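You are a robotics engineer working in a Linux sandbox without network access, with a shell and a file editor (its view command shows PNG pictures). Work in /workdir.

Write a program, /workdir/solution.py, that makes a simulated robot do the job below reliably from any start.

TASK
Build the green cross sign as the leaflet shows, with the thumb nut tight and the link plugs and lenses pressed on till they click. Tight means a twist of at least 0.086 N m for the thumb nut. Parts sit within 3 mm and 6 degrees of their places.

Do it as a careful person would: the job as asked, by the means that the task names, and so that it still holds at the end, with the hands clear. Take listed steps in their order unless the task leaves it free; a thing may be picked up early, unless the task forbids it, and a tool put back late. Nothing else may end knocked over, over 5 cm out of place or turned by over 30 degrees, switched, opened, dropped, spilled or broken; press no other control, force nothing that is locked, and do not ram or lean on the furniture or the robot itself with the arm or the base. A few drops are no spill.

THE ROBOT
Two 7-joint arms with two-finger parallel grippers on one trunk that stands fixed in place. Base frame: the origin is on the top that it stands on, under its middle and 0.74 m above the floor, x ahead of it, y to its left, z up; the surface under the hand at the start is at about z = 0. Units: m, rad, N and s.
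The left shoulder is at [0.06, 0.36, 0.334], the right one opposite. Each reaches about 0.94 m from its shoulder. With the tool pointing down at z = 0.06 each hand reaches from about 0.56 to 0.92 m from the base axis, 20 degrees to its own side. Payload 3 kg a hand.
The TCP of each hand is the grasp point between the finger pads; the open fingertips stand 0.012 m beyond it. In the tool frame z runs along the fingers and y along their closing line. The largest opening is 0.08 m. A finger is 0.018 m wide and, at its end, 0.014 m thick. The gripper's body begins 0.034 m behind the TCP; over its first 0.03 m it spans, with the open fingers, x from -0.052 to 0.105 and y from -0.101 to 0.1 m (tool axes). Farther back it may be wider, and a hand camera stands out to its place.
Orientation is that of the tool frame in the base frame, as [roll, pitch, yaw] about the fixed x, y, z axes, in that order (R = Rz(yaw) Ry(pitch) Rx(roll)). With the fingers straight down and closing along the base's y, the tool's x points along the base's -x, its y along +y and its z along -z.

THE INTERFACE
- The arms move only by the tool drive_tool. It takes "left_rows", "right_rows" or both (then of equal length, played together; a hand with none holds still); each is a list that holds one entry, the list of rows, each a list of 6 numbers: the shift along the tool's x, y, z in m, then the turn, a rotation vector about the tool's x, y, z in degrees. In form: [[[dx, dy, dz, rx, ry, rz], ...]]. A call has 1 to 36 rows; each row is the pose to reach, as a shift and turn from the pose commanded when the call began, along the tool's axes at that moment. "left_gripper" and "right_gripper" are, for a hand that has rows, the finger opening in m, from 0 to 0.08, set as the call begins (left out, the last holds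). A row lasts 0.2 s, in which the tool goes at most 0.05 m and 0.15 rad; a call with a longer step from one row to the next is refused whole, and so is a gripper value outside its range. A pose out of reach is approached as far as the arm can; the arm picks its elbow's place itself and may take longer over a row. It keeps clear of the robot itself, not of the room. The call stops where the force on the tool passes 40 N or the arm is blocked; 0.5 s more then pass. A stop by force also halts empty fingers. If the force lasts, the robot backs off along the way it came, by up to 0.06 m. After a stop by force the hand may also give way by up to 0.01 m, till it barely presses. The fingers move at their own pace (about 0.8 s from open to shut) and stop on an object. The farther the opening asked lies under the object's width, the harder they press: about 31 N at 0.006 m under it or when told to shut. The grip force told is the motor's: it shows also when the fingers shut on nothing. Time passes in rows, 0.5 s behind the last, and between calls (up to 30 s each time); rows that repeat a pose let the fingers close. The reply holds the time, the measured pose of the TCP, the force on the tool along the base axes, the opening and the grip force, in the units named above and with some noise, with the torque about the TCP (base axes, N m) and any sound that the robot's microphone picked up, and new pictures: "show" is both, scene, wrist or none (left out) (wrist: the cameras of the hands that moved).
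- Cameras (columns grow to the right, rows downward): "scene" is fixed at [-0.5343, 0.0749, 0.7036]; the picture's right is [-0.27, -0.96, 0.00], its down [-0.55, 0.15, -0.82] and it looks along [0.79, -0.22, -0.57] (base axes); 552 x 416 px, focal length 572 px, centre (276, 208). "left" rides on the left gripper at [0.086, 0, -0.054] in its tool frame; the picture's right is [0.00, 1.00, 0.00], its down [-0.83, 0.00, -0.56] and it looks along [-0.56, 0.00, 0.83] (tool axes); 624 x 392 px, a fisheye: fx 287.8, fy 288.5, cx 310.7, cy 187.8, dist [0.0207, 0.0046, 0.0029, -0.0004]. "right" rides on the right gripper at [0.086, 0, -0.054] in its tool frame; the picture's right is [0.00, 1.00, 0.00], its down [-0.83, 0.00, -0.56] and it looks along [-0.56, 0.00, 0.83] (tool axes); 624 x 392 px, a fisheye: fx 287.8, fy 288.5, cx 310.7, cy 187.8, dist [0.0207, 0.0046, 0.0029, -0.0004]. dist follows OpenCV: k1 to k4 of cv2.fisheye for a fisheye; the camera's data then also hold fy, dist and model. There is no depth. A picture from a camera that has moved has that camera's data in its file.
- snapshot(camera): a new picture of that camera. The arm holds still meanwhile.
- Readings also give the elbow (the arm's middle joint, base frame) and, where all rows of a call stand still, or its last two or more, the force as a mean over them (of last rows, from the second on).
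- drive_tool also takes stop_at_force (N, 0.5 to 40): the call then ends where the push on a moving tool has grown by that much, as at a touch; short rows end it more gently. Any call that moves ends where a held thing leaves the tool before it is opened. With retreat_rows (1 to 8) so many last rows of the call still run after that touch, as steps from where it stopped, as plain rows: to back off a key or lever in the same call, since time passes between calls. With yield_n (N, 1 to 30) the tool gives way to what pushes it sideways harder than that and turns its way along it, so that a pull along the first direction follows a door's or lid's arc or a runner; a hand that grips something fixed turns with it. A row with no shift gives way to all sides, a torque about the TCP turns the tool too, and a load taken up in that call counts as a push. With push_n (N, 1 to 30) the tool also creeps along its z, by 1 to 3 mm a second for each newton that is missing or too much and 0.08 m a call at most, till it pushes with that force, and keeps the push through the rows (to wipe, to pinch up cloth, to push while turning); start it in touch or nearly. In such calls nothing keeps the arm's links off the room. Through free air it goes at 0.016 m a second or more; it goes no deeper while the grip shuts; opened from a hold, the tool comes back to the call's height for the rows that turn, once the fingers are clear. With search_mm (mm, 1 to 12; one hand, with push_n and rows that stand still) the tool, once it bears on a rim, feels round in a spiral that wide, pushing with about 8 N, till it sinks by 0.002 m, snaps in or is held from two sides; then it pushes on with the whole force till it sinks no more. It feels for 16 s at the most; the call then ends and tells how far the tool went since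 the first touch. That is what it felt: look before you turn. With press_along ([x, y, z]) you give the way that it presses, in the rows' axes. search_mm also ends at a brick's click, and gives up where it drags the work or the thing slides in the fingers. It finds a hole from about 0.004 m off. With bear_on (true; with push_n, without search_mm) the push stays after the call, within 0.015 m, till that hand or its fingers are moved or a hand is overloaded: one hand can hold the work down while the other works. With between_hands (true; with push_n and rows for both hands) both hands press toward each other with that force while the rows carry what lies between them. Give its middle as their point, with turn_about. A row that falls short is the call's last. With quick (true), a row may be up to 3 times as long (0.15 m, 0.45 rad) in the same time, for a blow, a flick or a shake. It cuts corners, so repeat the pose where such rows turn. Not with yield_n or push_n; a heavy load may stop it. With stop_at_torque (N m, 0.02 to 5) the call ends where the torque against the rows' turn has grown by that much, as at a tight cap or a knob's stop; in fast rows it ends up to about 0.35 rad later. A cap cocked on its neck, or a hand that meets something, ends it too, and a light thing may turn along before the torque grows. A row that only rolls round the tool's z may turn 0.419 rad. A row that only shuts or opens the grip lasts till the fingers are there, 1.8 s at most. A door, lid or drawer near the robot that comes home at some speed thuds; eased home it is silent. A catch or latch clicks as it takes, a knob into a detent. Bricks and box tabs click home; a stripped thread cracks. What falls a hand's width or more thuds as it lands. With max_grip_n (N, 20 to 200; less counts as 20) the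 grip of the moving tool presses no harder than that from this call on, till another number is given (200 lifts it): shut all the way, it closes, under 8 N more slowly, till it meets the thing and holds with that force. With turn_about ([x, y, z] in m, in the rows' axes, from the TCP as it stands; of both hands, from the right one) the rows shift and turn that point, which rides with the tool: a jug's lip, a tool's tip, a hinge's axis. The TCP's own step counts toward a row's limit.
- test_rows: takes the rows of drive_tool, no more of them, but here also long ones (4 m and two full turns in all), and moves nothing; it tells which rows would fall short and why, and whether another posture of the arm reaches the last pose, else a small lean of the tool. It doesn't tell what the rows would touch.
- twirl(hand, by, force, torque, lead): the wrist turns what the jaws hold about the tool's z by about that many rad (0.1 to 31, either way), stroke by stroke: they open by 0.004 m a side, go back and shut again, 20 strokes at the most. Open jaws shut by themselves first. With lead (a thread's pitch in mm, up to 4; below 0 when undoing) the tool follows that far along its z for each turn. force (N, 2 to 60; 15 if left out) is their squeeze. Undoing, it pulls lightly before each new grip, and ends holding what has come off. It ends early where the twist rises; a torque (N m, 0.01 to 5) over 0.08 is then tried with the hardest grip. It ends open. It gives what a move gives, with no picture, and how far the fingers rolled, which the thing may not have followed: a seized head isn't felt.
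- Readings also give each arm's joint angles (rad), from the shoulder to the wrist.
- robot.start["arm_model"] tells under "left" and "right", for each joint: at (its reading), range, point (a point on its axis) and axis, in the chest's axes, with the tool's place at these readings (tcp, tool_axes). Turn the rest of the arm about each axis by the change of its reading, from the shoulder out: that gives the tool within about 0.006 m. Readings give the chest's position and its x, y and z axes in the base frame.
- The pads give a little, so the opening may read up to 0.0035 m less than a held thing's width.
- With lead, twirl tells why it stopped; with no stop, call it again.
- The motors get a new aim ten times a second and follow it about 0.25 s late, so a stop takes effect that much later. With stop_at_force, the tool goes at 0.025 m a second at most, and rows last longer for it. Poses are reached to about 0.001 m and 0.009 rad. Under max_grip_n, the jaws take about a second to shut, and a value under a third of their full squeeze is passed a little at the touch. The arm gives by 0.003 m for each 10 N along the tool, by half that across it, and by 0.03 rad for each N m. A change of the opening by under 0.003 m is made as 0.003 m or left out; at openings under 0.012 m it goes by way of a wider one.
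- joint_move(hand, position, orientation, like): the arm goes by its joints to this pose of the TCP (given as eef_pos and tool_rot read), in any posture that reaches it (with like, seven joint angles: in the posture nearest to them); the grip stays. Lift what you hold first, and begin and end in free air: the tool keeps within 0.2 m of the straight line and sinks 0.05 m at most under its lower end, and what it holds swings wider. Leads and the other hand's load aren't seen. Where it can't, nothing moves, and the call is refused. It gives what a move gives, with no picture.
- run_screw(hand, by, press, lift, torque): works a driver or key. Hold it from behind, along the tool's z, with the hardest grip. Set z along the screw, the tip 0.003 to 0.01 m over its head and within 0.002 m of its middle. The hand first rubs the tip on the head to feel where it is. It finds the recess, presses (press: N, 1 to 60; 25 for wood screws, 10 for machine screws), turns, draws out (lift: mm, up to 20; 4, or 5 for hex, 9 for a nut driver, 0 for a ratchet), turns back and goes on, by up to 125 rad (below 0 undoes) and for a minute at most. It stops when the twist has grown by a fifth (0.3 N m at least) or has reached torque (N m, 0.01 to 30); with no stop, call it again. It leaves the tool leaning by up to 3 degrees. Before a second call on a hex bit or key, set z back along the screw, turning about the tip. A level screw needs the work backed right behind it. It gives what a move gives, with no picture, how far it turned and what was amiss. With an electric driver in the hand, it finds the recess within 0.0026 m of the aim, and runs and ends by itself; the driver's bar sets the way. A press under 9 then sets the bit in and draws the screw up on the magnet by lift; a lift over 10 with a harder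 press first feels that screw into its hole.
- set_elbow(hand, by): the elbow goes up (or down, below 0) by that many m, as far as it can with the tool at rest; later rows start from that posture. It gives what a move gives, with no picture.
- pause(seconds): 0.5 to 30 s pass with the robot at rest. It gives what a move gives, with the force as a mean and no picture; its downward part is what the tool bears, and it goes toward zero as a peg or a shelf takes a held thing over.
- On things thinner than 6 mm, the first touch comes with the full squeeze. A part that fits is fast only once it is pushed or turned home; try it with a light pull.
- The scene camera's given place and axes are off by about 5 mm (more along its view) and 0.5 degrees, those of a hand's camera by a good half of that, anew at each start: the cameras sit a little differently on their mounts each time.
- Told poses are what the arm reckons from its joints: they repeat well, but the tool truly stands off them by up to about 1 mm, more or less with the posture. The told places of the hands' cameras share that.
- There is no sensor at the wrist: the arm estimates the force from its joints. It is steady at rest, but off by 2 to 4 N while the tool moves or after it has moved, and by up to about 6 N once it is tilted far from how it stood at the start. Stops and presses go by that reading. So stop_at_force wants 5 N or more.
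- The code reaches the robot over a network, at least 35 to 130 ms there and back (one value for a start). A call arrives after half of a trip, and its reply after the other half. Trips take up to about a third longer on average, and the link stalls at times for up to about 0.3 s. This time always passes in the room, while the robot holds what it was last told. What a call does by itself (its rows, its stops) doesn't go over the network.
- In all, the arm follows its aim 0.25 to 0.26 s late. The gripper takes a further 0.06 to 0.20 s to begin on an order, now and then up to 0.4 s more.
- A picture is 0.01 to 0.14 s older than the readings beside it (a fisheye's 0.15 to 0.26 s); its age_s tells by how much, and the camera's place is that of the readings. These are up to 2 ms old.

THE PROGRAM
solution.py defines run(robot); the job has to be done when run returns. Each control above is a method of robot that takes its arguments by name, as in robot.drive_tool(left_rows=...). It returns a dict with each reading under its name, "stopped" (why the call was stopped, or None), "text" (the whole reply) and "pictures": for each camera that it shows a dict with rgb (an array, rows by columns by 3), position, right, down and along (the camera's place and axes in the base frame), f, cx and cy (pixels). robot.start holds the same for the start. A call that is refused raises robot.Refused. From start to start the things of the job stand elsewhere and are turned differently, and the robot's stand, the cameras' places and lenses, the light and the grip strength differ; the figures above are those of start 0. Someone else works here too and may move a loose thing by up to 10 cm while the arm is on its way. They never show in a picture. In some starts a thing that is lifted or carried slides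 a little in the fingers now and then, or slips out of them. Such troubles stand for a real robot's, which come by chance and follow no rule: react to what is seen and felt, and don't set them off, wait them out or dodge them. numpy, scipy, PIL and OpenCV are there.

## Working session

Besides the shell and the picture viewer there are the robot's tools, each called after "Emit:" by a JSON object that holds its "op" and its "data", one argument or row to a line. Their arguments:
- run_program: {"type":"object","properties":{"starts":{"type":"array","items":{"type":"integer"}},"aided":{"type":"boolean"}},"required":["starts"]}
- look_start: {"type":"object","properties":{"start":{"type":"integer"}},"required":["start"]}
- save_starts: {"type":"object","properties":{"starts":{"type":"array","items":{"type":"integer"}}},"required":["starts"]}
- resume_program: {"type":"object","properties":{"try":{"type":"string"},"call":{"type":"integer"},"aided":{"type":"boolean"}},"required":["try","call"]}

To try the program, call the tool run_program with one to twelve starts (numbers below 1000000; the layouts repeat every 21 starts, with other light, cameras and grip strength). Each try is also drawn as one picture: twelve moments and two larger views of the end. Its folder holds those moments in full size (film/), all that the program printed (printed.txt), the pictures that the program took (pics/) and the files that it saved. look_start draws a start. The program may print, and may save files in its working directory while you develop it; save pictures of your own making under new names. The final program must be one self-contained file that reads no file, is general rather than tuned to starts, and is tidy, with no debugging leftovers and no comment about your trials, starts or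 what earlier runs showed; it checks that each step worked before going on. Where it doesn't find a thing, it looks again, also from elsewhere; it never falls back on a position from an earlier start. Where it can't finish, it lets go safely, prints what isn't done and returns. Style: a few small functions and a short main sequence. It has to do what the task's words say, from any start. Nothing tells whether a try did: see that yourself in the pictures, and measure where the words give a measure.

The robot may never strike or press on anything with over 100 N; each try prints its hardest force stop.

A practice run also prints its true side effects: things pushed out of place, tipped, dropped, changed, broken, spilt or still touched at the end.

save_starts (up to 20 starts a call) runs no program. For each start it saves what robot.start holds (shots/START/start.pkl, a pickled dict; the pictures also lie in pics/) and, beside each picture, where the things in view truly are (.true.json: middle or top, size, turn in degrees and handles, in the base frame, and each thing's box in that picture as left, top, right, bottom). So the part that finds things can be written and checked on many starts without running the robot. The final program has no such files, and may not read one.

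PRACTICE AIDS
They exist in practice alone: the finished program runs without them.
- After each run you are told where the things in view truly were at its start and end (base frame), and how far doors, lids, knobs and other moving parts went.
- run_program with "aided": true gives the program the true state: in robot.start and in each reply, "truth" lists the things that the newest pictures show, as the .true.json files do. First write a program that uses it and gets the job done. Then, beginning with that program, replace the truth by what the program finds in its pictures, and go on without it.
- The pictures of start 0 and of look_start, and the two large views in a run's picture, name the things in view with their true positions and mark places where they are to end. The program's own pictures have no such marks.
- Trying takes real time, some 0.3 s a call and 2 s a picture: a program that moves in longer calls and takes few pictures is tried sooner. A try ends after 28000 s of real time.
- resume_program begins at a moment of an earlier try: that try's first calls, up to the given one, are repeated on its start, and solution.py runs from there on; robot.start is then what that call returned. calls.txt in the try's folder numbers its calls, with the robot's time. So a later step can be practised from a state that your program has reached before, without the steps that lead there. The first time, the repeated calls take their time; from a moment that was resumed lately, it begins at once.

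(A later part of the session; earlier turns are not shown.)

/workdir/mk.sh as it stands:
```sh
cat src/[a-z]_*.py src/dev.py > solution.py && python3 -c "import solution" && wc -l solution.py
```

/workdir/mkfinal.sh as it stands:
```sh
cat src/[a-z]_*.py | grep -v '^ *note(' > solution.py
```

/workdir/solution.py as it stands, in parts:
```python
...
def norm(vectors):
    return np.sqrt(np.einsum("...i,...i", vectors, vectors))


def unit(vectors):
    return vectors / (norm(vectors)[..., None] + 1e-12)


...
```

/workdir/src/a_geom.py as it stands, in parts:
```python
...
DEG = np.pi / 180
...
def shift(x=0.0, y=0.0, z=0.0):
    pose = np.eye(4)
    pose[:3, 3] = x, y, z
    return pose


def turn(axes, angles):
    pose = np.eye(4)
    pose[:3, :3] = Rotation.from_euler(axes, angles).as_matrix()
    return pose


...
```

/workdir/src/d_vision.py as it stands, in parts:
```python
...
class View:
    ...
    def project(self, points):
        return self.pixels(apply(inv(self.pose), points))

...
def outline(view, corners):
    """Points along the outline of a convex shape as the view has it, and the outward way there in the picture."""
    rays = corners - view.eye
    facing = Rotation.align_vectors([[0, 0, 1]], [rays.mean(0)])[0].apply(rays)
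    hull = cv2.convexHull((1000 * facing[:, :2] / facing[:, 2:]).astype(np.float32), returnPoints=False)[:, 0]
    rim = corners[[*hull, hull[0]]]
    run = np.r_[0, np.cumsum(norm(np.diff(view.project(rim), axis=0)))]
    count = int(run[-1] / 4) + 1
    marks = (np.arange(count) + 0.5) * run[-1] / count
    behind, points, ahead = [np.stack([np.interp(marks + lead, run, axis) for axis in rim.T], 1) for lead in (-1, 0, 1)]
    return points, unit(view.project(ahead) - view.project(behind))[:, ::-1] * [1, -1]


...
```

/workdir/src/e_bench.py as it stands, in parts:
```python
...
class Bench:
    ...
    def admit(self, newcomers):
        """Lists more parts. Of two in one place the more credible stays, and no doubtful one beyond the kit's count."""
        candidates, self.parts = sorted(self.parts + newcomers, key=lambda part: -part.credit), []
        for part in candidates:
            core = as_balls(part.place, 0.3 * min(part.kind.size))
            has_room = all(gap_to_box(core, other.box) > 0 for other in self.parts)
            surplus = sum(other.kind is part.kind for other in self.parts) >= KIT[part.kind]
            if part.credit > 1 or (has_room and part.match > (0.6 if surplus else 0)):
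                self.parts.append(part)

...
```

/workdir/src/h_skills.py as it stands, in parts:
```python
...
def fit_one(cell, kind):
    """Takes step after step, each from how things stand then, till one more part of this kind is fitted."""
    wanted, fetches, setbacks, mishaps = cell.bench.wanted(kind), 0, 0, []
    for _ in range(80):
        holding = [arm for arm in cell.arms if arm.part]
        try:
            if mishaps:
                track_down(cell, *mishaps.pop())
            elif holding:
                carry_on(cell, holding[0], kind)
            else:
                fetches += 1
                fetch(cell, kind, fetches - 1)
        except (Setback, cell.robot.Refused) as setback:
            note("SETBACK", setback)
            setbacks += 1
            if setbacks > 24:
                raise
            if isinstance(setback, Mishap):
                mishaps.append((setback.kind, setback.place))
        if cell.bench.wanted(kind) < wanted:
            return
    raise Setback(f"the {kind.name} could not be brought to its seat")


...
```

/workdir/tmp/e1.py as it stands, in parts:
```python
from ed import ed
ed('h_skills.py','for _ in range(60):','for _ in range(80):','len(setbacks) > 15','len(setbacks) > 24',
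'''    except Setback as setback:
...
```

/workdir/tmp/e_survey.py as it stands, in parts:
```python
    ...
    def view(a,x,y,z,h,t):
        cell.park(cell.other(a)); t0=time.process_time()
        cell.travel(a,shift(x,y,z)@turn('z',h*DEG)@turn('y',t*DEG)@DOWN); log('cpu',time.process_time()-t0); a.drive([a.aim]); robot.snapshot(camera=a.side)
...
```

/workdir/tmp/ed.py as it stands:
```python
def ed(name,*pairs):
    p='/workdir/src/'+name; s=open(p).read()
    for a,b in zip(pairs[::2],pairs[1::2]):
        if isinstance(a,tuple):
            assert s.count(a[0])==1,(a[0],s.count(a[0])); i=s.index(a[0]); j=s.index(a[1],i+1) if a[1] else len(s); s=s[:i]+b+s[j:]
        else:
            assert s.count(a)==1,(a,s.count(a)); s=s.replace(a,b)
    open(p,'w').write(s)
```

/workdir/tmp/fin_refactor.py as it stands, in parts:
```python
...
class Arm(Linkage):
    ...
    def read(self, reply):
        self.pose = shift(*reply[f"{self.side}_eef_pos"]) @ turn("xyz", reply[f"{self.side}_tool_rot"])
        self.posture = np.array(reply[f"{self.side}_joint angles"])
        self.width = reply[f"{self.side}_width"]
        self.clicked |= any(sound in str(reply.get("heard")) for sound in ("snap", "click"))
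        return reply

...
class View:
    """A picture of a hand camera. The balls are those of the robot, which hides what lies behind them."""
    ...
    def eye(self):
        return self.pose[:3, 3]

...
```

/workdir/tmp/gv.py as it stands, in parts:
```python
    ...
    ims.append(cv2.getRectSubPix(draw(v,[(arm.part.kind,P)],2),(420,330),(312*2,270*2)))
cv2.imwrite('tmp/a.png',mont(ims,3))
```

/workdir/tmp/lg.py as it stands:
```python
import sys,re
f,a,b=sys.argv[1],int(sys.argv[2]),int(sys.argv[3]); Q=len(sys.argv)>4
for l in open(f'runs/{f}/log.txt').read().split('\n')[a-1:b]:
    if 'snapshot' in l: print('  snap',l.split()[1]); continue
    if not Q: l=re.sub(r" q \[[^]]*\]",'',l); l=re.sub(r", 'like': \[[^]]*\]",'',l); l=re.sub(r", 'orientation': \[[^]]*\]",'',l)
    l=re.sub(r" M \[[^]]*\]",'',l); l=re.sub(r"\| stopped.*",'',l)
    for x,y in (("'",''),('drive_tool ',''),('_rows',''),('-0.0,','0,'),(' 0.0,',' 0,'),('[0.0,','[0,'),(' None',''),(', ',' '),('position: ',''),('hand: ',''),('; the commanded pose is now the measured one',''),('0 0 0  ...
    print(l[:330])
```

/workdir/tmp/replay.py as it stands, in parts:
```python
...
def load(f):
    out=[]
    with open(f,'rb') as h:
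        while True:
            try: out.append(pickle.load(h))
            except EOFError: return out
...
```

```bash
cd /workdir && grep REFUSED runs/042_start119/log.txt | sed -E "s/'orientation.*REFUSED//; s/joint_move \{'hand': //; s/'position'://" | cut -c1-170 | head -40; python3 tmp/lg.py 042_start119 774 790 q | cut -c1-260
```

```text
# 306 'right',  [0.072, 0.148, 0.071],  it found no way there; nothing moved
# 308 'right',  [0.072, 0.148, 0.071],  it found no way there; nothing moved
# 313 'right',  [0.073, 0.115, 0.17],  it found no way there; nothing moved
# 314 'right',  [0.079, 0.132, 0.117],  it found no way there; nothing moved
# 317 'right',  [0.073, 0.115, 0.17],  it found no way there; nothing moved
# 323 'right',  [0.116, 0.157, 0.17],  it found no way there; nothing moved
# 325 'right',  [0.116, 0.157, 0.17],  it found no way there; nothing moved
# 327 'right',  [0.116, 0.157, 0.17],  it found no way there; nothing moved
# 329 'right',  [0.116, 0.157, 0.17],  it found no way there; nothing moved
# 331 'right',  [0.116, 0.157, 0.17],  it found no way there; nothing moved
# 333 'right',  [0.116, 0.157, 0.17],  it found no way there; nothing moved
# 335 'right',  [0.116, 0.157, 0.17],  it found no way there; nothing moved
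# 338 'right',  [-0.002, 0.157, 0.3],  it found no way there; nothing moved
# 340 'right',  [-0.002, 0.157, 0.3],  it found no way there; nothing moved
# 341 'right',  [0.028, 0.148, 0.289],  it found no way there; nothing moved
# 342 'right',  [0.043, 0.143, 0.283],  it found no way there; nothing moved
# 344 'right',  [-0.002, 0.157, 0.3],  it found no way there; nothing moved
# 345 'right',  [0.028, 0.148, 0.289],  it found no way there; nothing moved
# 346 'right',  [0.043, 0.143, 0.283],  it found no way there; nothing moved
# 348 'right',  [-0.002, 0.157, 0.3],  it found no way there; nothing moved
# 349 'right',  [0.028, 0.148, 0.289],  it found no way there; nothing moved
# 350 'right',  [0.043, 0.143, 0.283],  it found no way there; nothing moved
# 352 'right',  [-0.002, 0.157, 0.3],  it found no way there; nothing moved
# 353 'right',  [0.028, 0.148, 0.289],  it found no way there; nothing moved
# 354 'right',  [0.043, 0.143, 0.283],  it found no way there; nothing moved
# 356 'right',  [-0.002, 0.157, 0.3],  it found no way there; nothing moved
# 357 'right',  [0.028, 0.148, 0.289],  it found no way there; nothing moved
# 358 'right',  [0.043, 0.143, 0.283],  it found no way there; nothing moved
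# 384 'left',  [0.296, -0.074, 0.105],  it found no way there; nothing moved
# 386 'left',  [0.296, -0.074, 0.105],  it found no way there; nothing moved
# 416 'right',  [0.398, -0.078, 0.223],  it found no way there; nothing moved
# 500 'right',  [0.3, -0.099, 0.215],  it found no way there; nothing moved
# 668 1214.7 {left: [-0.0002 -0.0001 -0.0568 0 0 0 4]} -> [0.4079 -0.1232 0.1108] F [0.9 -1.7 -0.6] w 0.0595 0.0 q [0.864 0.464 0.084 2.051 -0.058 0.63 -1.372]  
# 669 1215.9 {left: [-0.0005 0.0003 -0.03 0 0 0 3]} -> [0.4075 -0.123 0.1405] F [0.6 -2.7 -1.2] w 0.0595 0.0 q [0.855 0.405 0.093 2.051 -0.052 0.689 -1.375]  
# 670 1235.0 joint_move {left [0.511 -0.015 0.263] orientation: [3.137 -0.012 1.38] like: [0.619 0.188 0.081 2.013 -0.034 0.943 -1.043]} -> [0.5115 -0.0147 0.2627] F [-0.9 -1.3 0.1] w 0.0595 0.1 q [0.628 0.187 0.068 2.014 -0.026 0.939 -1.049]  cpu17.8
# 671 1236.2 joint_move {left [0.555 0.123 0.381] orientation: [3.13 -0.012 1.973] like: [0.383 -0.029 0.069 1.975 -0.016 1.197 -0.711]} -> [0.5546 0.1235 0.3816] F [-0.1 -2.5 -0.3] w 0.0595 0.1 q [0.504 -0.031 -0.052 1.977 -0.019 1.194 -0.709]  
# 672 1237.6 joint_move {left [0.532 0.261 0.489] orientation: [3.131 -0.005 2.561] like: [0.147 -0.246 0.057 1.937 0.002 1.452 -0.379]} -> [0.5315 0.2617 0.4893] F [0.6 -0.7 -1.0] w 0.0595 0.0 q [0.15 -0.246 0.052 1.937 0.002 1.452 -0.38]  
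# 673 1239.0 joint_move {left [0.45 0.37 0.58] orientation: [-3.142 0 -3.142] like: [-0.089 -0.464 0.044 1.899 0.02 1.706 -0.046]} -> [0.4496 0.3704 0.5807] F [1.1 0.7 -2.0] w 0.0595 0.0 q [-0.084 -0.464 0.038 1.897 0.021 1.707 -0.045]  
# 674 1240.0 {right: [still 1] right_gripper: 0.068} -> [0.3597 -0.6298 0.55] F [-0.5 0.3 1.5] w 0.0675 0.0 q [-0.81 -0.452 0.056 1.969 0.024 1.625 -0.061]  
# 675 1242.2 joint_move {right [0.487 -0.63 0.469] orientation: [-3.007 0.075 2.351] like: [-0.575 -0.204 0.061 1.959 -0.141 1.353 0.309]} -> [0.4866 -0.63 0.4689] F [1.5 0.3 2.4] w 0.0675 0.1 q [-0.579 -0.204 0.061 1.96 -0.136 1.353 0.305]  cpu0.2
# 676 1243.5 joint_move {right [0.612 -0.559 0.369] orientation: [-2.955 0.21 2.344] like: [-0.339 0.045 0.066 1.949 -0.306 1.081 0.68]} -> [0.6115 -0.5593 0.3692] F [-0.1 0.3 2.4] w 0.0675 0.0 q [-0.468 0.047 0.197 1.946 -0.314 1.089 0.681]  
# 677 1244.9 joint_move {right [0.697 -0.422 0.252] orientation: [-3.007 0.325 2.387] like: [-0.104 0.293 0.071 1.939 -0.471 0.809 1.05]} -> [0.6961 -0.4216 0.2522] F [0.1 0.4 1.6] w 0.0675 0.0 q [-0.098 0.291 0.065 1.941 -0.468 0.81 1.045]  
# 678 1246.9 joint_move {right [0.706 -0.241 0.124] orientation: [3.142 0.349 2.443] like: [0.132 0.542 0.076 1.928 -0.636 0.537 1.421]} -> [0.7065 -0.242 0.1238] F [2.7 -1.5 2.6] w 0.0675 0.1 q [0.136 0.541 0.07 1.927 -0.632 0.538 1.419]  
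# 679 1248.5 {right: [still 1]} -> [0.7063 -0.2412 0.1236] F [1.1 -0.3 2.2] w 0.0675 0.1 q [0.138 0.543 0.07 1.927 -0.632 0.541 1.421]  
  snap 680
>> seen long lens [0.9 0 0 0 0 -0.5] 0.6113 11.2
# 681 1250.6 {right: [0.0008 0.0003 0.0297 0.1745 -0.0001 0.4793 6] stop_at_force: 7} -> [0.7136 -0.2472 0.0951] F [-0.8 -0.9 3.3] w 0.0675 0.1 q [0.147 0.614 0.045 1.89 -0.649 0.504 1.443]  cpu0.2
# 682 1254.2 {right: [0.0195 0 0.0536 0 0 0 15] stop_at_force: 7} -> [0.7134 -0.2469 0.0386] F [0.9 -1.0 3.4] w 0.0675 0.0 q [0.183 0.737 -0.005 1.845 -0.689 0.426 1.503]  
# 683 1255.7 {right: [still 1] right_gripper: 0.0} -> [0.7135 -0.2469 0.0384] F [0.7 -1.0 3.7] w 0.0537 28.0 q [0.183 0.737 -0.007 1.845 -0.689 0.426 1.503]  
```

View /workdir/runs/042_start119/film.png

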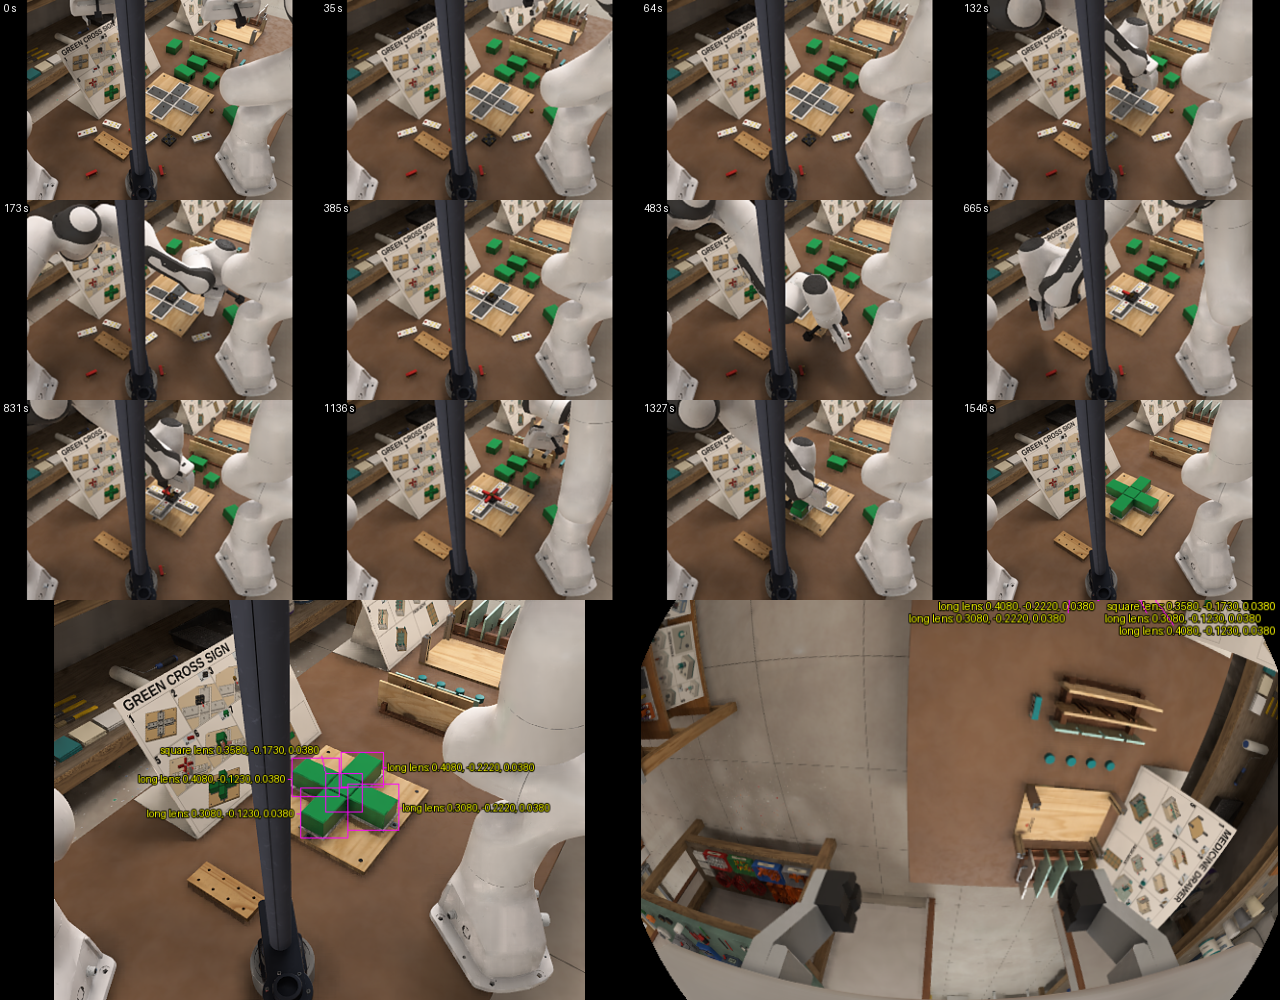

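```bash
cd /workdir && cat > tmp/e.py <<'EOF'
from ed import ed
ed('d_vision.py',
('    run = np.r_[0, np.cumsum','    return points, unit(view.project(ahead)'),
'''    arc = np.r_[0, np.cumsum(norm(np.diff(view.project(rim), axis=0)))]
    count = int(arc[-1] / 4) + 1
    marks = (np.arange(count) + 0.5) * arc[-1] / count
    behind, points, ahead = [np.stack([np.interp(marks + lead, arc, axis) for axis in rim.T], 1) for lead in (-1, 0, 1)]
''')
ed('e_bench.py','''        candidates, self.parts = sorted(self.parts + newcomers, key=lambda part: -part.credit), []
        for part in candidates:''','''        ranked, self.parts = sorted(self.parts + newcomers, key=lambda part: -part.credit), []
        for part in ranked:''')
EOF
(cd tmp && python3 e.py) && sh mkfinal.sh && python3 -c "import solution" && cp solution.py tmp/final_043.py && wc -l solution.py && tail -14 solution.py
```

```text
1962 solution.py
            cell.park(arm)


def run(robot):
    cell = Cell(robot)
    try:
        survey(cell)
        for kind, count in KIT.items():
            for _ in range(count):
                fit_one(cell, kind)
    except (Setback, robot.Refused) as setback:
        missing = ", ".join(f"{kind.name} ({cell.bench.wanted(kind)})" for kind in KIT if cell.bench.wanted(kind))
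        print(f"Stopped because {setback}. Not fitted: {missing}.")
    withdraw(cell)
```

Emit:
{"op": "run_program", "data": {
  "starts": [20,130,131,132,133,134,135,136,137,144,146,147]
}}

```text
start 20: the program ran to its end; ended at 1580 s after 834 calls; force stops 1, the hardest at 44 N; side effects: none; picture: runs/043_start20/film.png
truly, at the start (base frame, m): light module middle [0.161, 0.168, 0.006], turned -132.0 degrees; light module middle [0.166, -0.04, 0.006], turned -64.0 degrees; light module middle [0.333, 0.047, 0.006], turned -35.0 degrees; thumb nut middle [0.251, 0.174, 0.007], turned -38.0 degrees; square lens middle [0.338, -0.391, 0.021], turned -44.0 degrees; link plug middle [0.342, 0.25, 0.006], turned -19.0 degrees; long lens middle [0.494, -0.297, 0.021], turned 45.0 degrees; link plug middle [0.233, 0.016, 0.006], turned -52.0 degrees; long lens middle [0.547, -0.383, 0.021], turned 48.0 degrees; link plug middle [0.276, -0.013, 0.006], turned -140.0 degrees; long lens middle [0.281, -0.491, 0.021], turned -96.0 degrees; link plug middle [0.275, 0.096, 0.006], turned -132.0 degrees; long lens middle [0.625, -0.279, 0.021], turned -59.0 degrees; sign leaflet middle [0.551, 0.021, 0.133], turned -45.0 degrees; label clip middle [0.543, -0.567, 0.014], turned -45.0 degrees; side panel middle [0.61, -0.418, 0.046], turned -135.0 degrees
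truly, at the end (base frame, m): light module middle [0.308, -0.222, 0.028], turned -135.0 degrees; square lens middle [0.358, -0.173, 0.038], turned 135.0 degrees; long lens middle [0.408, -0.123, 0.038], turned 45.0 degrees; long lens middle [0.308, -0.222, 0.038], turned -135.0 degrees; long lens middle [0.308, -0.123, 0.038], turned 135.0 degrees; long lens middle [0.408, -0.222, 0.038], turned -45.0 degrees

start 130: the program ran to its end; ended at 1452 s after 792 calls; force stops 0; side effects: none; picture: runs/043_start130/film.png
truly, at the start (base frame, m): driver block middle [0.13, -0.108, 0.006], turned -155.0 degrees; light module middle [0.171, -0.048, 0.006], turned -52.0 degrees; light module middle [0.209, -0.303, 0.006], turned -180.0 degrees; light module middle [0.124, -0.233, 0.006], turned 147.0 degrees; light module middle [0.305, 0.183, 0.006], turned 109.0 degrees; thumb nut middle [0.249, -0.056, 0.007], turned 121.0 degrees; square lens middle [0.397, -0.417, 0.021], turned 72.0 degrees; link plug middle [0.236, 0.041, 0.006], turned 110.0 degrees; long lens middle [0.484, -0.318, 0.021], turned 33.0 degrees; link plug middle [0.302, 0.054, 0.006], turned 18.0 degrees; long lens middle [0.529, -0.394, 0.021], turned 38.0 degrees; link plug middle [0.058, 0.101, 0.006], turned -71.0 degrees; long lens middle [0.561, -0.238, 0.021], turned 32.0 degrees; link plug middle [0.1, -0.056, 0.006], turned -112.0 degrees; long lens middle [0.748, -0.287, 0.021], turned 2.0 degrees; sign leaflet middle [0.539, 0.022, 0.133], turned -47.0 degrees
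truly, at the end (base frame, m): light module middle [0.308, -0.223, 0.028], turned -135.0 degrees; square lens middle [0.358, -0.173, 0.038], turned -135.0 degrees; long lens middle [0.408, -0.222, 0.038], turned -45.0 degrees; long lens middle [0.308, -0.222, 0.038], turned -135.0 degrees; long lens middle [0.408, -0.123, 0.038], turned 45.0 degrees; long lens middle [0.308, -0.123, 0.038], turned 135.0 degrees

start 131: the program ran to its end; ended at 1411 s after 789 calls; force stops 0; side effects: none; picture: runs/043_start131/film.png
truly, at the start (base frame, m): driver block middle [0.147, -0.13, 0.006], turned 90.0 degrees; light module middle [0.15, -0.241, 0.006], turned 103.0 degrees; light module middle [0.235, -0.014, 0.006], turned -39.0 degrees; light module middle [0.255, 0.048, 0.006], turned -68.0 degrees; light module middle [0.308, 0.074, 0.006], turned -45.0 degrees; thumb nut middle [0.044, -0.228, 0.007], turned 47.0 degrees; square lens middle [0.463, -0.345, 0.021], turned -131.0 degrees; link plug middle [0.111, 0.142, 0.006], turned -176.0 degrees; long lens middle [0.244, -0.335, 0.021], turned 153.0 degrees; link plug middle [0.096, 0.014, 0.006], turned -53.0 degrees; long lens middle [0.395, -0.428, 0.021], turned 49.0 degrees; link plug middle [0.193, -0.053, 0.006], turned 135.0 degrees; long lens middle [0.571, -0.244, 0.021], turned 58.0 degrees; link plug middle [0.325, 0.192, 0.006], turned 81.0 degrees; long lens middle [0.631, -0.303, 0.021], turned 45.0 degrees; sign leaflet middle [0.553, 0.009, 0.133], turned -45.0 degrees
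truly, at the end (base frame, m): light module middle [0.308, -0.223, 0.028], turned -135.0 degrees; square lens middle [0.358, -0.173, 0.038], turned -135.0 degrees; long lens middle [0.308, -0.222, 0.038], turned -135.0 degrees; long lens middle [0.408, -0.222, 0.038], turned -45.0 degrees; long lens middle [0.408, -0.123, 0.038], turned 45.0 degrees; long lens middle [0.308, -0.123, 0.038], turned 135.0 degrees

start 132: the program ran to its end; ended at 1351 s after 733 calls; force stops 0; side effects: none; picture: runs/043_start132/film.png
truly, at the start (base frame, m): driver block middle [0.045, 0.164, 0.006], turned 37.0 degrees; light module middle [0.176, -0.025, 0.006], turned -40.0 degrees; light module middle [0.159, -0.126, 0.006], turned -66.0 degrees; light module middle [0.258, 0.052, 0.006], turned -41.0 degrees; light module middle [0.242, 0.0, 0.006], turned 129.0 degrees; thumb nut middle [0.07, 0.029, 0.007], turned 141.0 degrees; square lens middle [0.348, -0.499, 0.021], turned 46.0 degrees; link plug middle [0.234, -0.278, 0.006], turned 146.0 degrees; long lens middle [0.494, -0.347, 0.021], turned 88.0 degrees; link plug middle [0.293, 0.089, 0.006], turned -60.0 degrees; long lens middle [0.289, -0.367, 0.021], turned -176.0 degrees; link plug middle [0.095, -0.201, 0.006], turned 94.0 degrees; long lens middle [0.556, -0.238, 0.021], turned 11.0 degrees; link plug middle [0.335, 0.14, 0.006], turned -117.0 degrees; long lens middle [0.765, -0.26, 0.021], turned -150.0 degrees; sign leaflet middle [0.571, 0.01, 0.133], turned -45.0 degrees
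truly, at the end (base frame, m): light module middle [0.308, -0.223, 0.028], turned -135.0 degrees; square lens middle [0.358, -0.173, 0.038], turned 135.0 degrees; long lens middle [0.408, -0.222, 0.038], turned -44.0 degrees; long lens middle [0.308, -0.222, 0.038], turned -135.0 degrees; long lens middle [0.408, -0.123, 0.038], turned 45.0 degrees; long lens middle [0.308, -0.123, 0.038], turned 135.0 degrees

start 133: the program ran to its end; ended at 1370 s after 730 calls; force stops 0; side effects: none; picture: runs/043_start133/film.png
truly, at the start (base frame, m): driver block middle [0.385, -0.397, 0.006], turned 40.0 degrees; light module middle [0.063, 0.144, 0.006], turned 122.0 degrees; light module middle [0.341, 0.208, 0.006], turned 107.0 degrees; light module middle [0.301, 0.139, 0.006], turned -179.0 degrees; light module middle [0.299, 0.017, 0.006], turned 37.0 degrees; thumb nut middle [0.258, -0.07, 0.007], turned -42.0 degrees; square lens middle [0.181, -0.242, 0.021], turned -24.0 degrees; link plug middle [0.188, -0.039, 0.006], turned 72.0 degrees; long lens middle [0.493, -0.314, 0.021], turned 19.0 degrees; long lens middle [0.334, -0.518, 0.021], turned -47.0 degrees; link plug middle [0.426, -0.026, 0.006], turned -22.0 degrees; long lens middle [0.573, -0.241, 0.021], turned 49.0 degrees; link plug middle [0.473, -0.078, 0.006], turned 149.0 degrees; long lens middle [0.635, -0.293, 0.021], turned 32.0 degrees; sign leaflet middle [0.551, 0.021, 0.133], turned -45.0 degrees; side panel middle [0.61, -0.418, 0.046], turned -135.0 degrees
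truly, at the end (base frame, m): light module middle [0.308, -0.223, 0.028], turned -136.0 degrees; square lens middle [0.358, -0.173, 0.038], turned 135.0 degrees; long lens middle [0.408, -0.222, 0.038], turned -45.0 degrees; long lens middle [0.308, -0.123, 0.038], turned 135.0 degrees; long lens middle [0.408, -0.123, 0.038], turned 45.0 degrees; long lens middle [0.308, -0.222, 0.038], turned -135.0 degrees

start 134: the program ran to its end; ended at 1409 s after 796 calls; force stops 0; side effects: none; picture: runs/043_start134/film.png
truly, at the start (base frame, m): driver block middle [0.084, -0.225, 0.006], turned -95.0 degrees; light module middle [0.173, -0.245, 0.006], turned 67.0 degrees; light module middle [0.208, 0.003, 0.006], turned -52.0 degrees; light module middle [0.275, 0.047, 0.006], turned 77.0 degrees; light module middle [0.268, 0.183, 0.006], turned 119.0 degrees; thumb nut middle [0.174, -0.031, 0.007], turned 157.0 degrees; square lens middle [0.282, -0.425, 0.021], turned 172.0 degrees; link plug middle [0.145, -0.152, 0.006], turned -159.0 degrees; long lens middle [0.495, -0.337, 0.021], turned 123.0 degrees; link plug middle [0.26, -0.055, 0.006], turned 26.0 degrees; long lens middle [0.378, -0.476, 0.021], turned -139.0 degrees; link plug middle [0.097, 0.125, 0.006], turned 94.0 degrees; long lens middle [0.57, -0.22, 0.021], turned 145.0 degrees; link plug middle [0.344, 0.027, 0.006], turned 57.0 degrees; long lens middle [0.615, -0.305, 0.021], turned 44.0 degrees; sign leaflet middle [0.561, 0.02, 0.133], turned -45.0 degrees
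truly, at the end (base frame, m): light module middle [0.309, -0.222, 0.028], turned -135.0 degrees; square lens middle [0.358, -0.173, 0.038], turned -45.0 degrees; long lens middle [0.408, -0.222, 0.038], turned -45.0 degrees; long lens middle [0.408, -0.123, 0.038], turned 45.0 degrees; long lens middle [0.308, -0.123, 0.038], turned 135.0 degrees; long lens middle [0.308, -0.222, 0.038], turned -135.0 degrees

start 135: the program ran to its end; ended at 1577 s after 869 calls; force stops 0; side effects: none; picture: runs/043_start135/film.png
truly, at the start (base frame, m): driver block middle [0.07, -0.069, 0.006], turned 160.0 degrees; light module middle [0.162, -0.276, 0.006], turned 106.0 degrees; light module middle [0.2, -0.021, 0.006], turned -40.0 degrees; light module middle [0.295, 0.11, 0.006], turned 27.0 degrees; light module middle [0.365, 0.226, 0.006], turned -60.0 degrees; thumb nut middle [0.261, -0.058, 0.007], turned -128.0 degrees; square lens middle [0.288, -0.423, 0.021], turned 44.0 degrees; link plug middle [0.117, -0.189, 0.006], turned 86.0 degrees; long lens middle [0.589, -0.27, 0.021], turned -59.0 degrees; link plug middle [0.317, 0.042, 0.006], turned -146.0 degrees; long lens middle [0.521, -0.393, 0.021], turned 56.0 degrees; link plug middle [0.073, 0.09, 0.006], turned 111.0 degrees; long lens middle [0.407, -0.507, 0.021], turned 109.0 degrees; link plug middle [0.142, 0.236, 0.006], turned 57.0 degrees; long lens middle [0.717, -0.246, 0.021], turned 44.0 degrees; sign leaflet middle [0.557, 0.013, 0.133], turned -45.0 degrees
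truly, at the end (base frame, m): light module middle [0.307, -0.222, 0.028], turned -135.0 degrees; square lens middle [0.358, -0.173, 0.038], turned -135.0 degrees; long lens middle [0.408, -0.123, 0.038], turned 45.0 degrees; long lens middle [0.308, -0.222, 0.038], turned -135.0 degrees; long lens middle [0.408, -0.222, 0.038], turned -45.0 degrees; long lens middle [0.308, -0.123, 0.038], turned 135.0 degrees

start 136: the program ran to its end; ended at 1569 s after 876 calls; force stops 0; side effects: none; picture: runs/043_start136/film.png
truly, at the start (base frame, m): driver block middle [0.1, -0.116, 0.006], turned 52.0 degrees; light module middle [0.176, -0.026, 0.006], turned -54.0 degrees; light module middle [0.279, 0.052, 0.006], turned -73.0 degrees; light module middle [0.249, -0.015, 0.006], turned -45.0 degrees; light module middle [0.136, -0.164, 0.006], turned 49.0 degrees; thumb nut middle [0.145, -0.293, 0.007], turned -169.0 degrees; square lens middle [0.437, -0.337, 0.021], turned 41.0 degrees; link plug middle [0.224, 0.206, 0.006], turned -2.0 degrees; long lens middle [0.284, -0.383, 0.021], turned -53.0 degrees; link plug middle [0.404, 0.205, 0.006], turned -11.0 degrees; long lens middle [0.526, -0.378, 0.021], turned 30.0 degrees; link plug middle [0.164, -0.092, 0.006], turned 138.0 degrees; long lens middle [0.532, -0.252, 0.021], turned 47.0 degrees; link plug middle [0.157, 0.211, 0.006], turned 47.0 degrees; long lens middle [0.611, -0.298, 0.021], turned 57.0 degrees; side panel middle [0.61, -0.418, 0.046], turned -135.0 degrees
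truly, at the end (base frame, m): light module middle [0.308, -0.223, 0.028], turned -135.0 degrees; square lens middle [0.358, -0.173, 0.038], turned 45.0 degrees; long lens middle [0.408, -0.123, 0.038], turned 45.0 degrees; long lens middle [0.308, -0.222, 0.038], turned -135.0 degrees; long lens middle [0.308, -0.123, 0.038], turned 135.0 degrees; long lens middle [0.408, -0.222, 0.038], turned -45.0 degrees

start 137: the program ran to its end; ended at 1913 s after 1060 calls; force stops 0; side effects: none; picture: runs/043_start137/film.png
truly, at the start (base frame, m): driver block middle [0.181, -0.118, 0.006], turned -141.0 degrees; light module middle [0.239, 0.206, 0.006], turned -55.0 degrees; light module middle [0.191, -0.265, 0.006], turned 68.0 degrees; light module middle [0.279, -0.014, 0.006], turned 28.0 degrees; light module middle [0.269, 0.055, 0.006], turned 51.0 degrees; thumb nut middle [0.145, -0.192, 0.007], turned 174.0 degrees; square lens middle [0.391, -0.491, 0.021], turned 148.0 degrees; link plug middle [0.287, 0.138, 0.006], turned 172.0 degrees; long lens middle [0.504, -0.298, 0.021], turned 58.0 degrees; link plug middle [0.425, -0.032, 0.006], turned -45.0 degrees; long lens middle [0.254, -0.344, 0.021], turned 24.0 degrees; link plug middle [0.183, -0.033, 0.006], turned 55.0 degrees; long lens middle [0.317, -0.438, 0.021], turned 42.0 degrees; link plug middle [0.099, 0.144, 0.006], turned -77.0 degrees; long lens middle [0.634, -0.256, 0.021], turned 44.0 degrees; sign leaflet middle [0.551, 0.021, 0.133], turned -45.0 degrees
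truly, at the end (base frame, m): light module middle [0.308, -0.222, 0.028], turned -135.0 degrees; square lens middle [0.358, -0.173, 0.038], turned -45.0 degrees; long lens middle [0.408, -0.123, 0.038], turned 45.0 degrees; long lens middle [0.308, -0.123, 0.038], turned 135.0 degrees; long lens middle [0.308, -0.222, 0.038], turned -135.0 degrees; long lens middle [0.408, -0.222, 0.038], turned -45.0 degrees

start 144: the program ran to its end; ended at 1542 s after 844 calls; force stops 0; side effects: none; picture: runs/043_start144/film.png
truly, at the start (base frame, m): driver block middle [0.189, -0.044, 0.006], turned 96.0 degrees; light module middle [0.068, -0.135, 0.006], turned -44.0 degrees; light module middle [0.387, -0.045, 0.006], turned -160.0 degrees; light module middle [0.52, 0.022, 0.006], turned -166.0 degrees; light module middle [0.47, -0.065, 0.006], turned -90.0 degrees; thumb nut middle [0.301, -0.131, 0.007], turned -84.0 degrees; square lens middle [0.335, -0.53, 0.021], turned -86.0 degrees; link plug middle [0.396, -0.117, 0.006], turned 67.0 degrees; long lens middle [0.24, -0.483, 0.021], turned -1.0 degrees; link plug middle [0.127, -0.238, 0.006], turned -23.0 degrees; long lens middle [0.136, -0.507, 0.021], turned 123.0 degrees; link plug middle [0.411, 0.117, 0.006], turned -8.0 degrees; long lens middle [0.431, -0.449, 0.021], turned 14.0 degrees; link plug middle [0.287, -0.037, 0.006], turned -79.0 degrees; long lens middle [0.427, -0.547, 0.021], turned 180.0 degrees; sign leaflet middle [0.601, -0.259, 0.133], turned -88.0 degrees
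truly, at the end (base frame, m): light module middle [0.331, -0.345, 0.028], turned -90.0 degrees; square lens middle [0.331, -0.275, 0.038], turned 90.0 degrees; long lens middle [0.331, -0.204, 0.038], turned 90.0 degrees; long lens middle [0.331, -0.345, 0.038], turned -90.0 degrees; long lens middle [0.402, -0.275, 0.038], turned 0.0 degrees; long lens middle [0.261, -0.275, 0.038], turned -180.0 degrees

start 146: the program ran to its end; ended at 1560 s after 797 calls; force stops 0; side effects: none; picture: runs/043_start146/film.png
truly, at the start (base frame, m): driver block middle [0.075, -0.079, 0.006], turned -168.0 degrees; light module middle [0.161, 0.168, 0.006], turned -132.0 degrees; light module middle [0.102, -0.165, 0.006], turned -99.0 degrees; light module middle [0.166, -0.04, 0.006], turned -64.0 degrees; light module middle [0.333, 0.047, 0.006], turned -35.0 degrees; thumb nut middle [0.251, 0.174, 0.007], turned -38.0 degrees; square lens middle [0.338, -0.391, 0.021], turned -44.0 degrees; link plug middle [0.342, 0.25, 0.006], turned -19.0 degrees; long lens middle [0.494, -0.297, 0.021], turned 45.0 degrees; link plug middle [0.233, 0.016, 0.006], turned -52.0 degrees; long lens middle [0.547, -0.383, 0.021], turned 48.0 degrees; link plug middle [0.276, -0.013, 0.006], turned -140.0 degrees; long lens middle [0.281, -0.491, 0.021], turned -96.0 degrees; link plug middle [0.275, 0.096, 0.006], turned -132.0 degrees; long lens middle [0.625, -0.279, 0.021], turned -59.0 degrees; sign leaflet middle [0.551, 0.021, 0.133], turned -45.0 degrees
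truly, at the end (base frame, m): light module middle [0.308, -0.223, 0.028], turned -135.0 degrees; square lens middle [0.358, -0.173, 0.038], turned 135.0 degrees; long lens middle [0.408, -0.123, 0.038], turned 45.0 degrees; long lens middle [0.308, -0.222, 0.038], turned -135.0 degrees; long lens middle [0.308, -0.123, 0.038], turned 135.0 degrees; long lens middle [0.408, -0.222, 0.038], turned -45.0 degrees

start 147: the program ran to its end; ended at 1408 s after 719 calls; force stops 0; side effects: none; picture: runs/043_start147/film.png
truly, at the start (base frame, m): driver block middle [0.141, -0.142, 0.006], turned 80.0 degrees; light module middle [0.107, -0.244, 0.006], turned -65.0 degrees; light module middle [0.295, 0.095, 0.006], turned 48.0 degrees; light module middle [0.207, 0.0, 0.006], turned 128.0 degrees; light module middle [0.155, 0.189, 0.006], turned 154.0 degrees; thumb nut middle [0.049, -0.1, 0.007], turned 84.0 degrees; square lens middle [0.329, -0.402, 0.021], turned -121.0 degrees; link plug middle [0.258, -0.042, 0.006], turned -135.0 degrees; long lens middle [0.434, -0.349, 0.021], turned 48.0 degrees; link plug middle [0.193, -0.062, 0.006], turned -3.0 degrees; long lens middle [0.573, -0.344, 0.021], turned 46.0 degrees; link plug middle [0.314, 0.17, 0.006], turned 136.0 degrees; long lens middle [0.552, -0.22, 0.021], turned 31.0 degrees; link plug middle [0.282, 0.005, 0.006], turned -51.0 degrees; long lens middle [0.726, -0.233, 0.021], turned -141.0 degrees; sign leaflet middle [0.565, 0.005, 0.133], turned -44.0 degrees
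truly, at the end (base frame, m): light module middle [0.308, -0.222, 0.028], turned -135.0 degrees; square lens middle [0.358, -0.173, 0.038], turned 45.0 degrees; long lens middle [0.408, -0.222, 0.038], turned -45.0 degrees; long lens middle [0.308, -0.222, 0.038], turned -135.0 degrees; long lens middle [0.408, -0.123, 0.038], turned 45.0 degrees; long lens middle [0.308, -0.123, 0.038], turned 135.0 degrees
```

```bash
cd /workdir; cat runs/043_*/printed.txt | wc -c; ls runs/043_start20; ls runs/043_start20/pics | head -6; ls runs/043_start20/pics | wc -l; sed -n '1,3p;95,125p' runs/043_start20/calls.txt; cat runs/043_start20/pics/$(ls runs/043_start20/pics | grep json | sed -n 20p)
```

```text
0
calls.txt
film
film.png
pics
printed.txt
solution.py
000_left.json
000_left.png
000_right.json
000_right.png
000_scene.json
000_scene.png
216
1 1.2 s drive_tool
2 3.0 s drive_tool
3 4.9 s joint_move
95 174.7 s drive_tool
96 175.8 s drive_tool
97 176.6 s drive_tool
98 176.7 s snapshot
99 178.7 s joint_move
100 180.3 s joint_move
101 181.8 s joint_move
102 183.9 s drive_tool
103 185.8 s joint_move
104 187.3 s joint_move
105 188.9 s joint_move
106 190.2 s joint_move
107 192.0 s joint_move
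108 192.8 s drive_tool
109 192.8 s snapshot
110 195.9 s drive_tool
111 198.1 s drive_tool
112 199.2 s drive_tool
113 200.2 s drive_tool
114 201.3 s drive_tool
115 202.1 s drive_tool
116 202.1 s snapshot
117 204.9 s joint_move
118 206.8 s joint_move
119 208.6 s joint_move
120 209.4 s drive_tool
121 209.4 s snapshot
122 211.3 s drive_tool
123 214.7 s drive_tool
124 220.3 s drive_tool
125 221.3 s drive_tool
{"position": [0.4194, -0.1105, 0.1468], "right": [0.7073, -0.7069, 0.0007], "down": [-0.5823, -0.5822, 0.5675], "along": [-0.4008, -0.4018, -0.8234], "f": 287.8, "cx": 310.7, "cy": 187.8, "fy": 288.5, "dist": [0.0207, 0.0046, 0.0029, -0.0004], "model": "fisheye", "age_s": 0.216}
```

```bash
cd /workdir && cat > tmp/under.py <<'EOF'
from off import *
import json,re
run=sys.argv[1]; tiles=[]
for R in sorted(glob.glob(f'runs/{run}_start*'),key=lambda r:int(r.split('start')[1])):
    s=int(R.split('start')[1]); base=shift(.3311,-.2747,.006) if s%21==18 else shift(.3578,-.1727,.006)@turn('z',45*DEG)
    best=None
    for f in sorted(glob.glob(R+'/pics/*.json')):
        j=json.load(open(f))
        if 'fy' not in j: continue
        p=np.array(j['position']); t=p[:2]+.086*unit(np.array(j['along'][:2]))
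        if norm(t-base[:2,3])<.011 and .18<p[2]<.215: best=f,j
    f,j=best; j['rgb']=cv2.imread(f.replace('json','png'))[...,::-1]
    v=View(types.SimpleNamespace(mount=np.eye(4)),j,np.array([[5,5,5,.01]]))
    c=v.project(base[None,:3,3]+[0,0,.03])[0]
    im=cv2.getRectSubPix(np.ascontiguousarray(j['rgb'][...,::-1]),(300,200),(float(c[0]),float(max(c[1],100))))
    im=cv2.resize(im,None,fx=1.5,fy=1.5,interpolation=cv2.INTER_CUBIC); cv2.putText(im,str(s),(4,18),0,.6,(255,255,0),2); tiles.append(im)
    calls=open(R+'/calls.txt').read()
    print(s,f[-14:],'twirls',calls.count('twirl'))
while len(tiles)%3: tiles.append(tiles[0]*0)
cv2.imwrite('tmp/a.png',np.vstack([np.hstack(tiles[i:i+3]) for i in range(0,len(tiles),3)]))
EOF
python3 tmp/under.py 043
```

```text
20 /705_left.json twirls 3
130 680_right.json twirls 3
131 620_right.json twirls 3
132 645_right.json twirls 3
133 /638_left.json twirls 3
134 /693_left.json twirls 2
135 /767_left.json twirls 2
136 658_right.json twirls 3
137 765_right.json twirls 3
144 /667_left.json twirls 3
146 /654_left.json twirls 3
147 /600_left.json twirls 2
```

View /workdir/tmp/a.png

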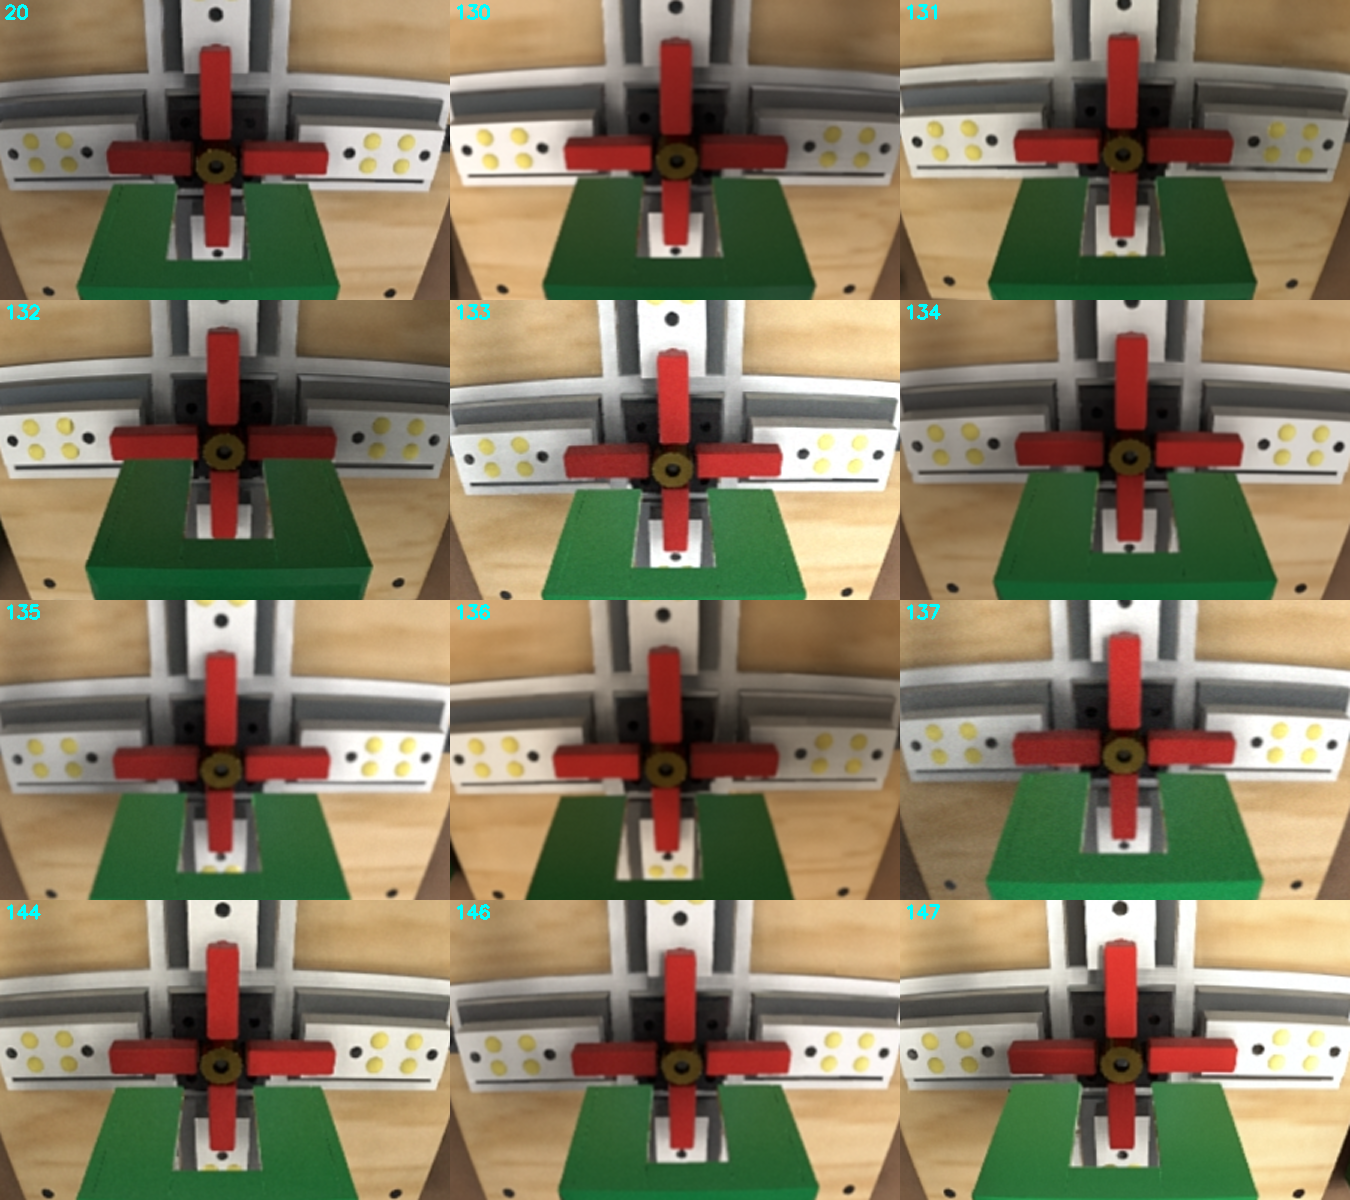

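```bash
cd /workdir && cat > tmp/e.py <<'EOF'
from ed import ed
ed('h_skills.py','''            if setbacks > 24:
                raise
''','''            if setbacks > 24:
                raise
            print(f"Going on after a setback: {setback}.")
''')
EOF
(cd tmp && python3 e.py) && sh mk.sh
```

```text
2022 solution.py
```

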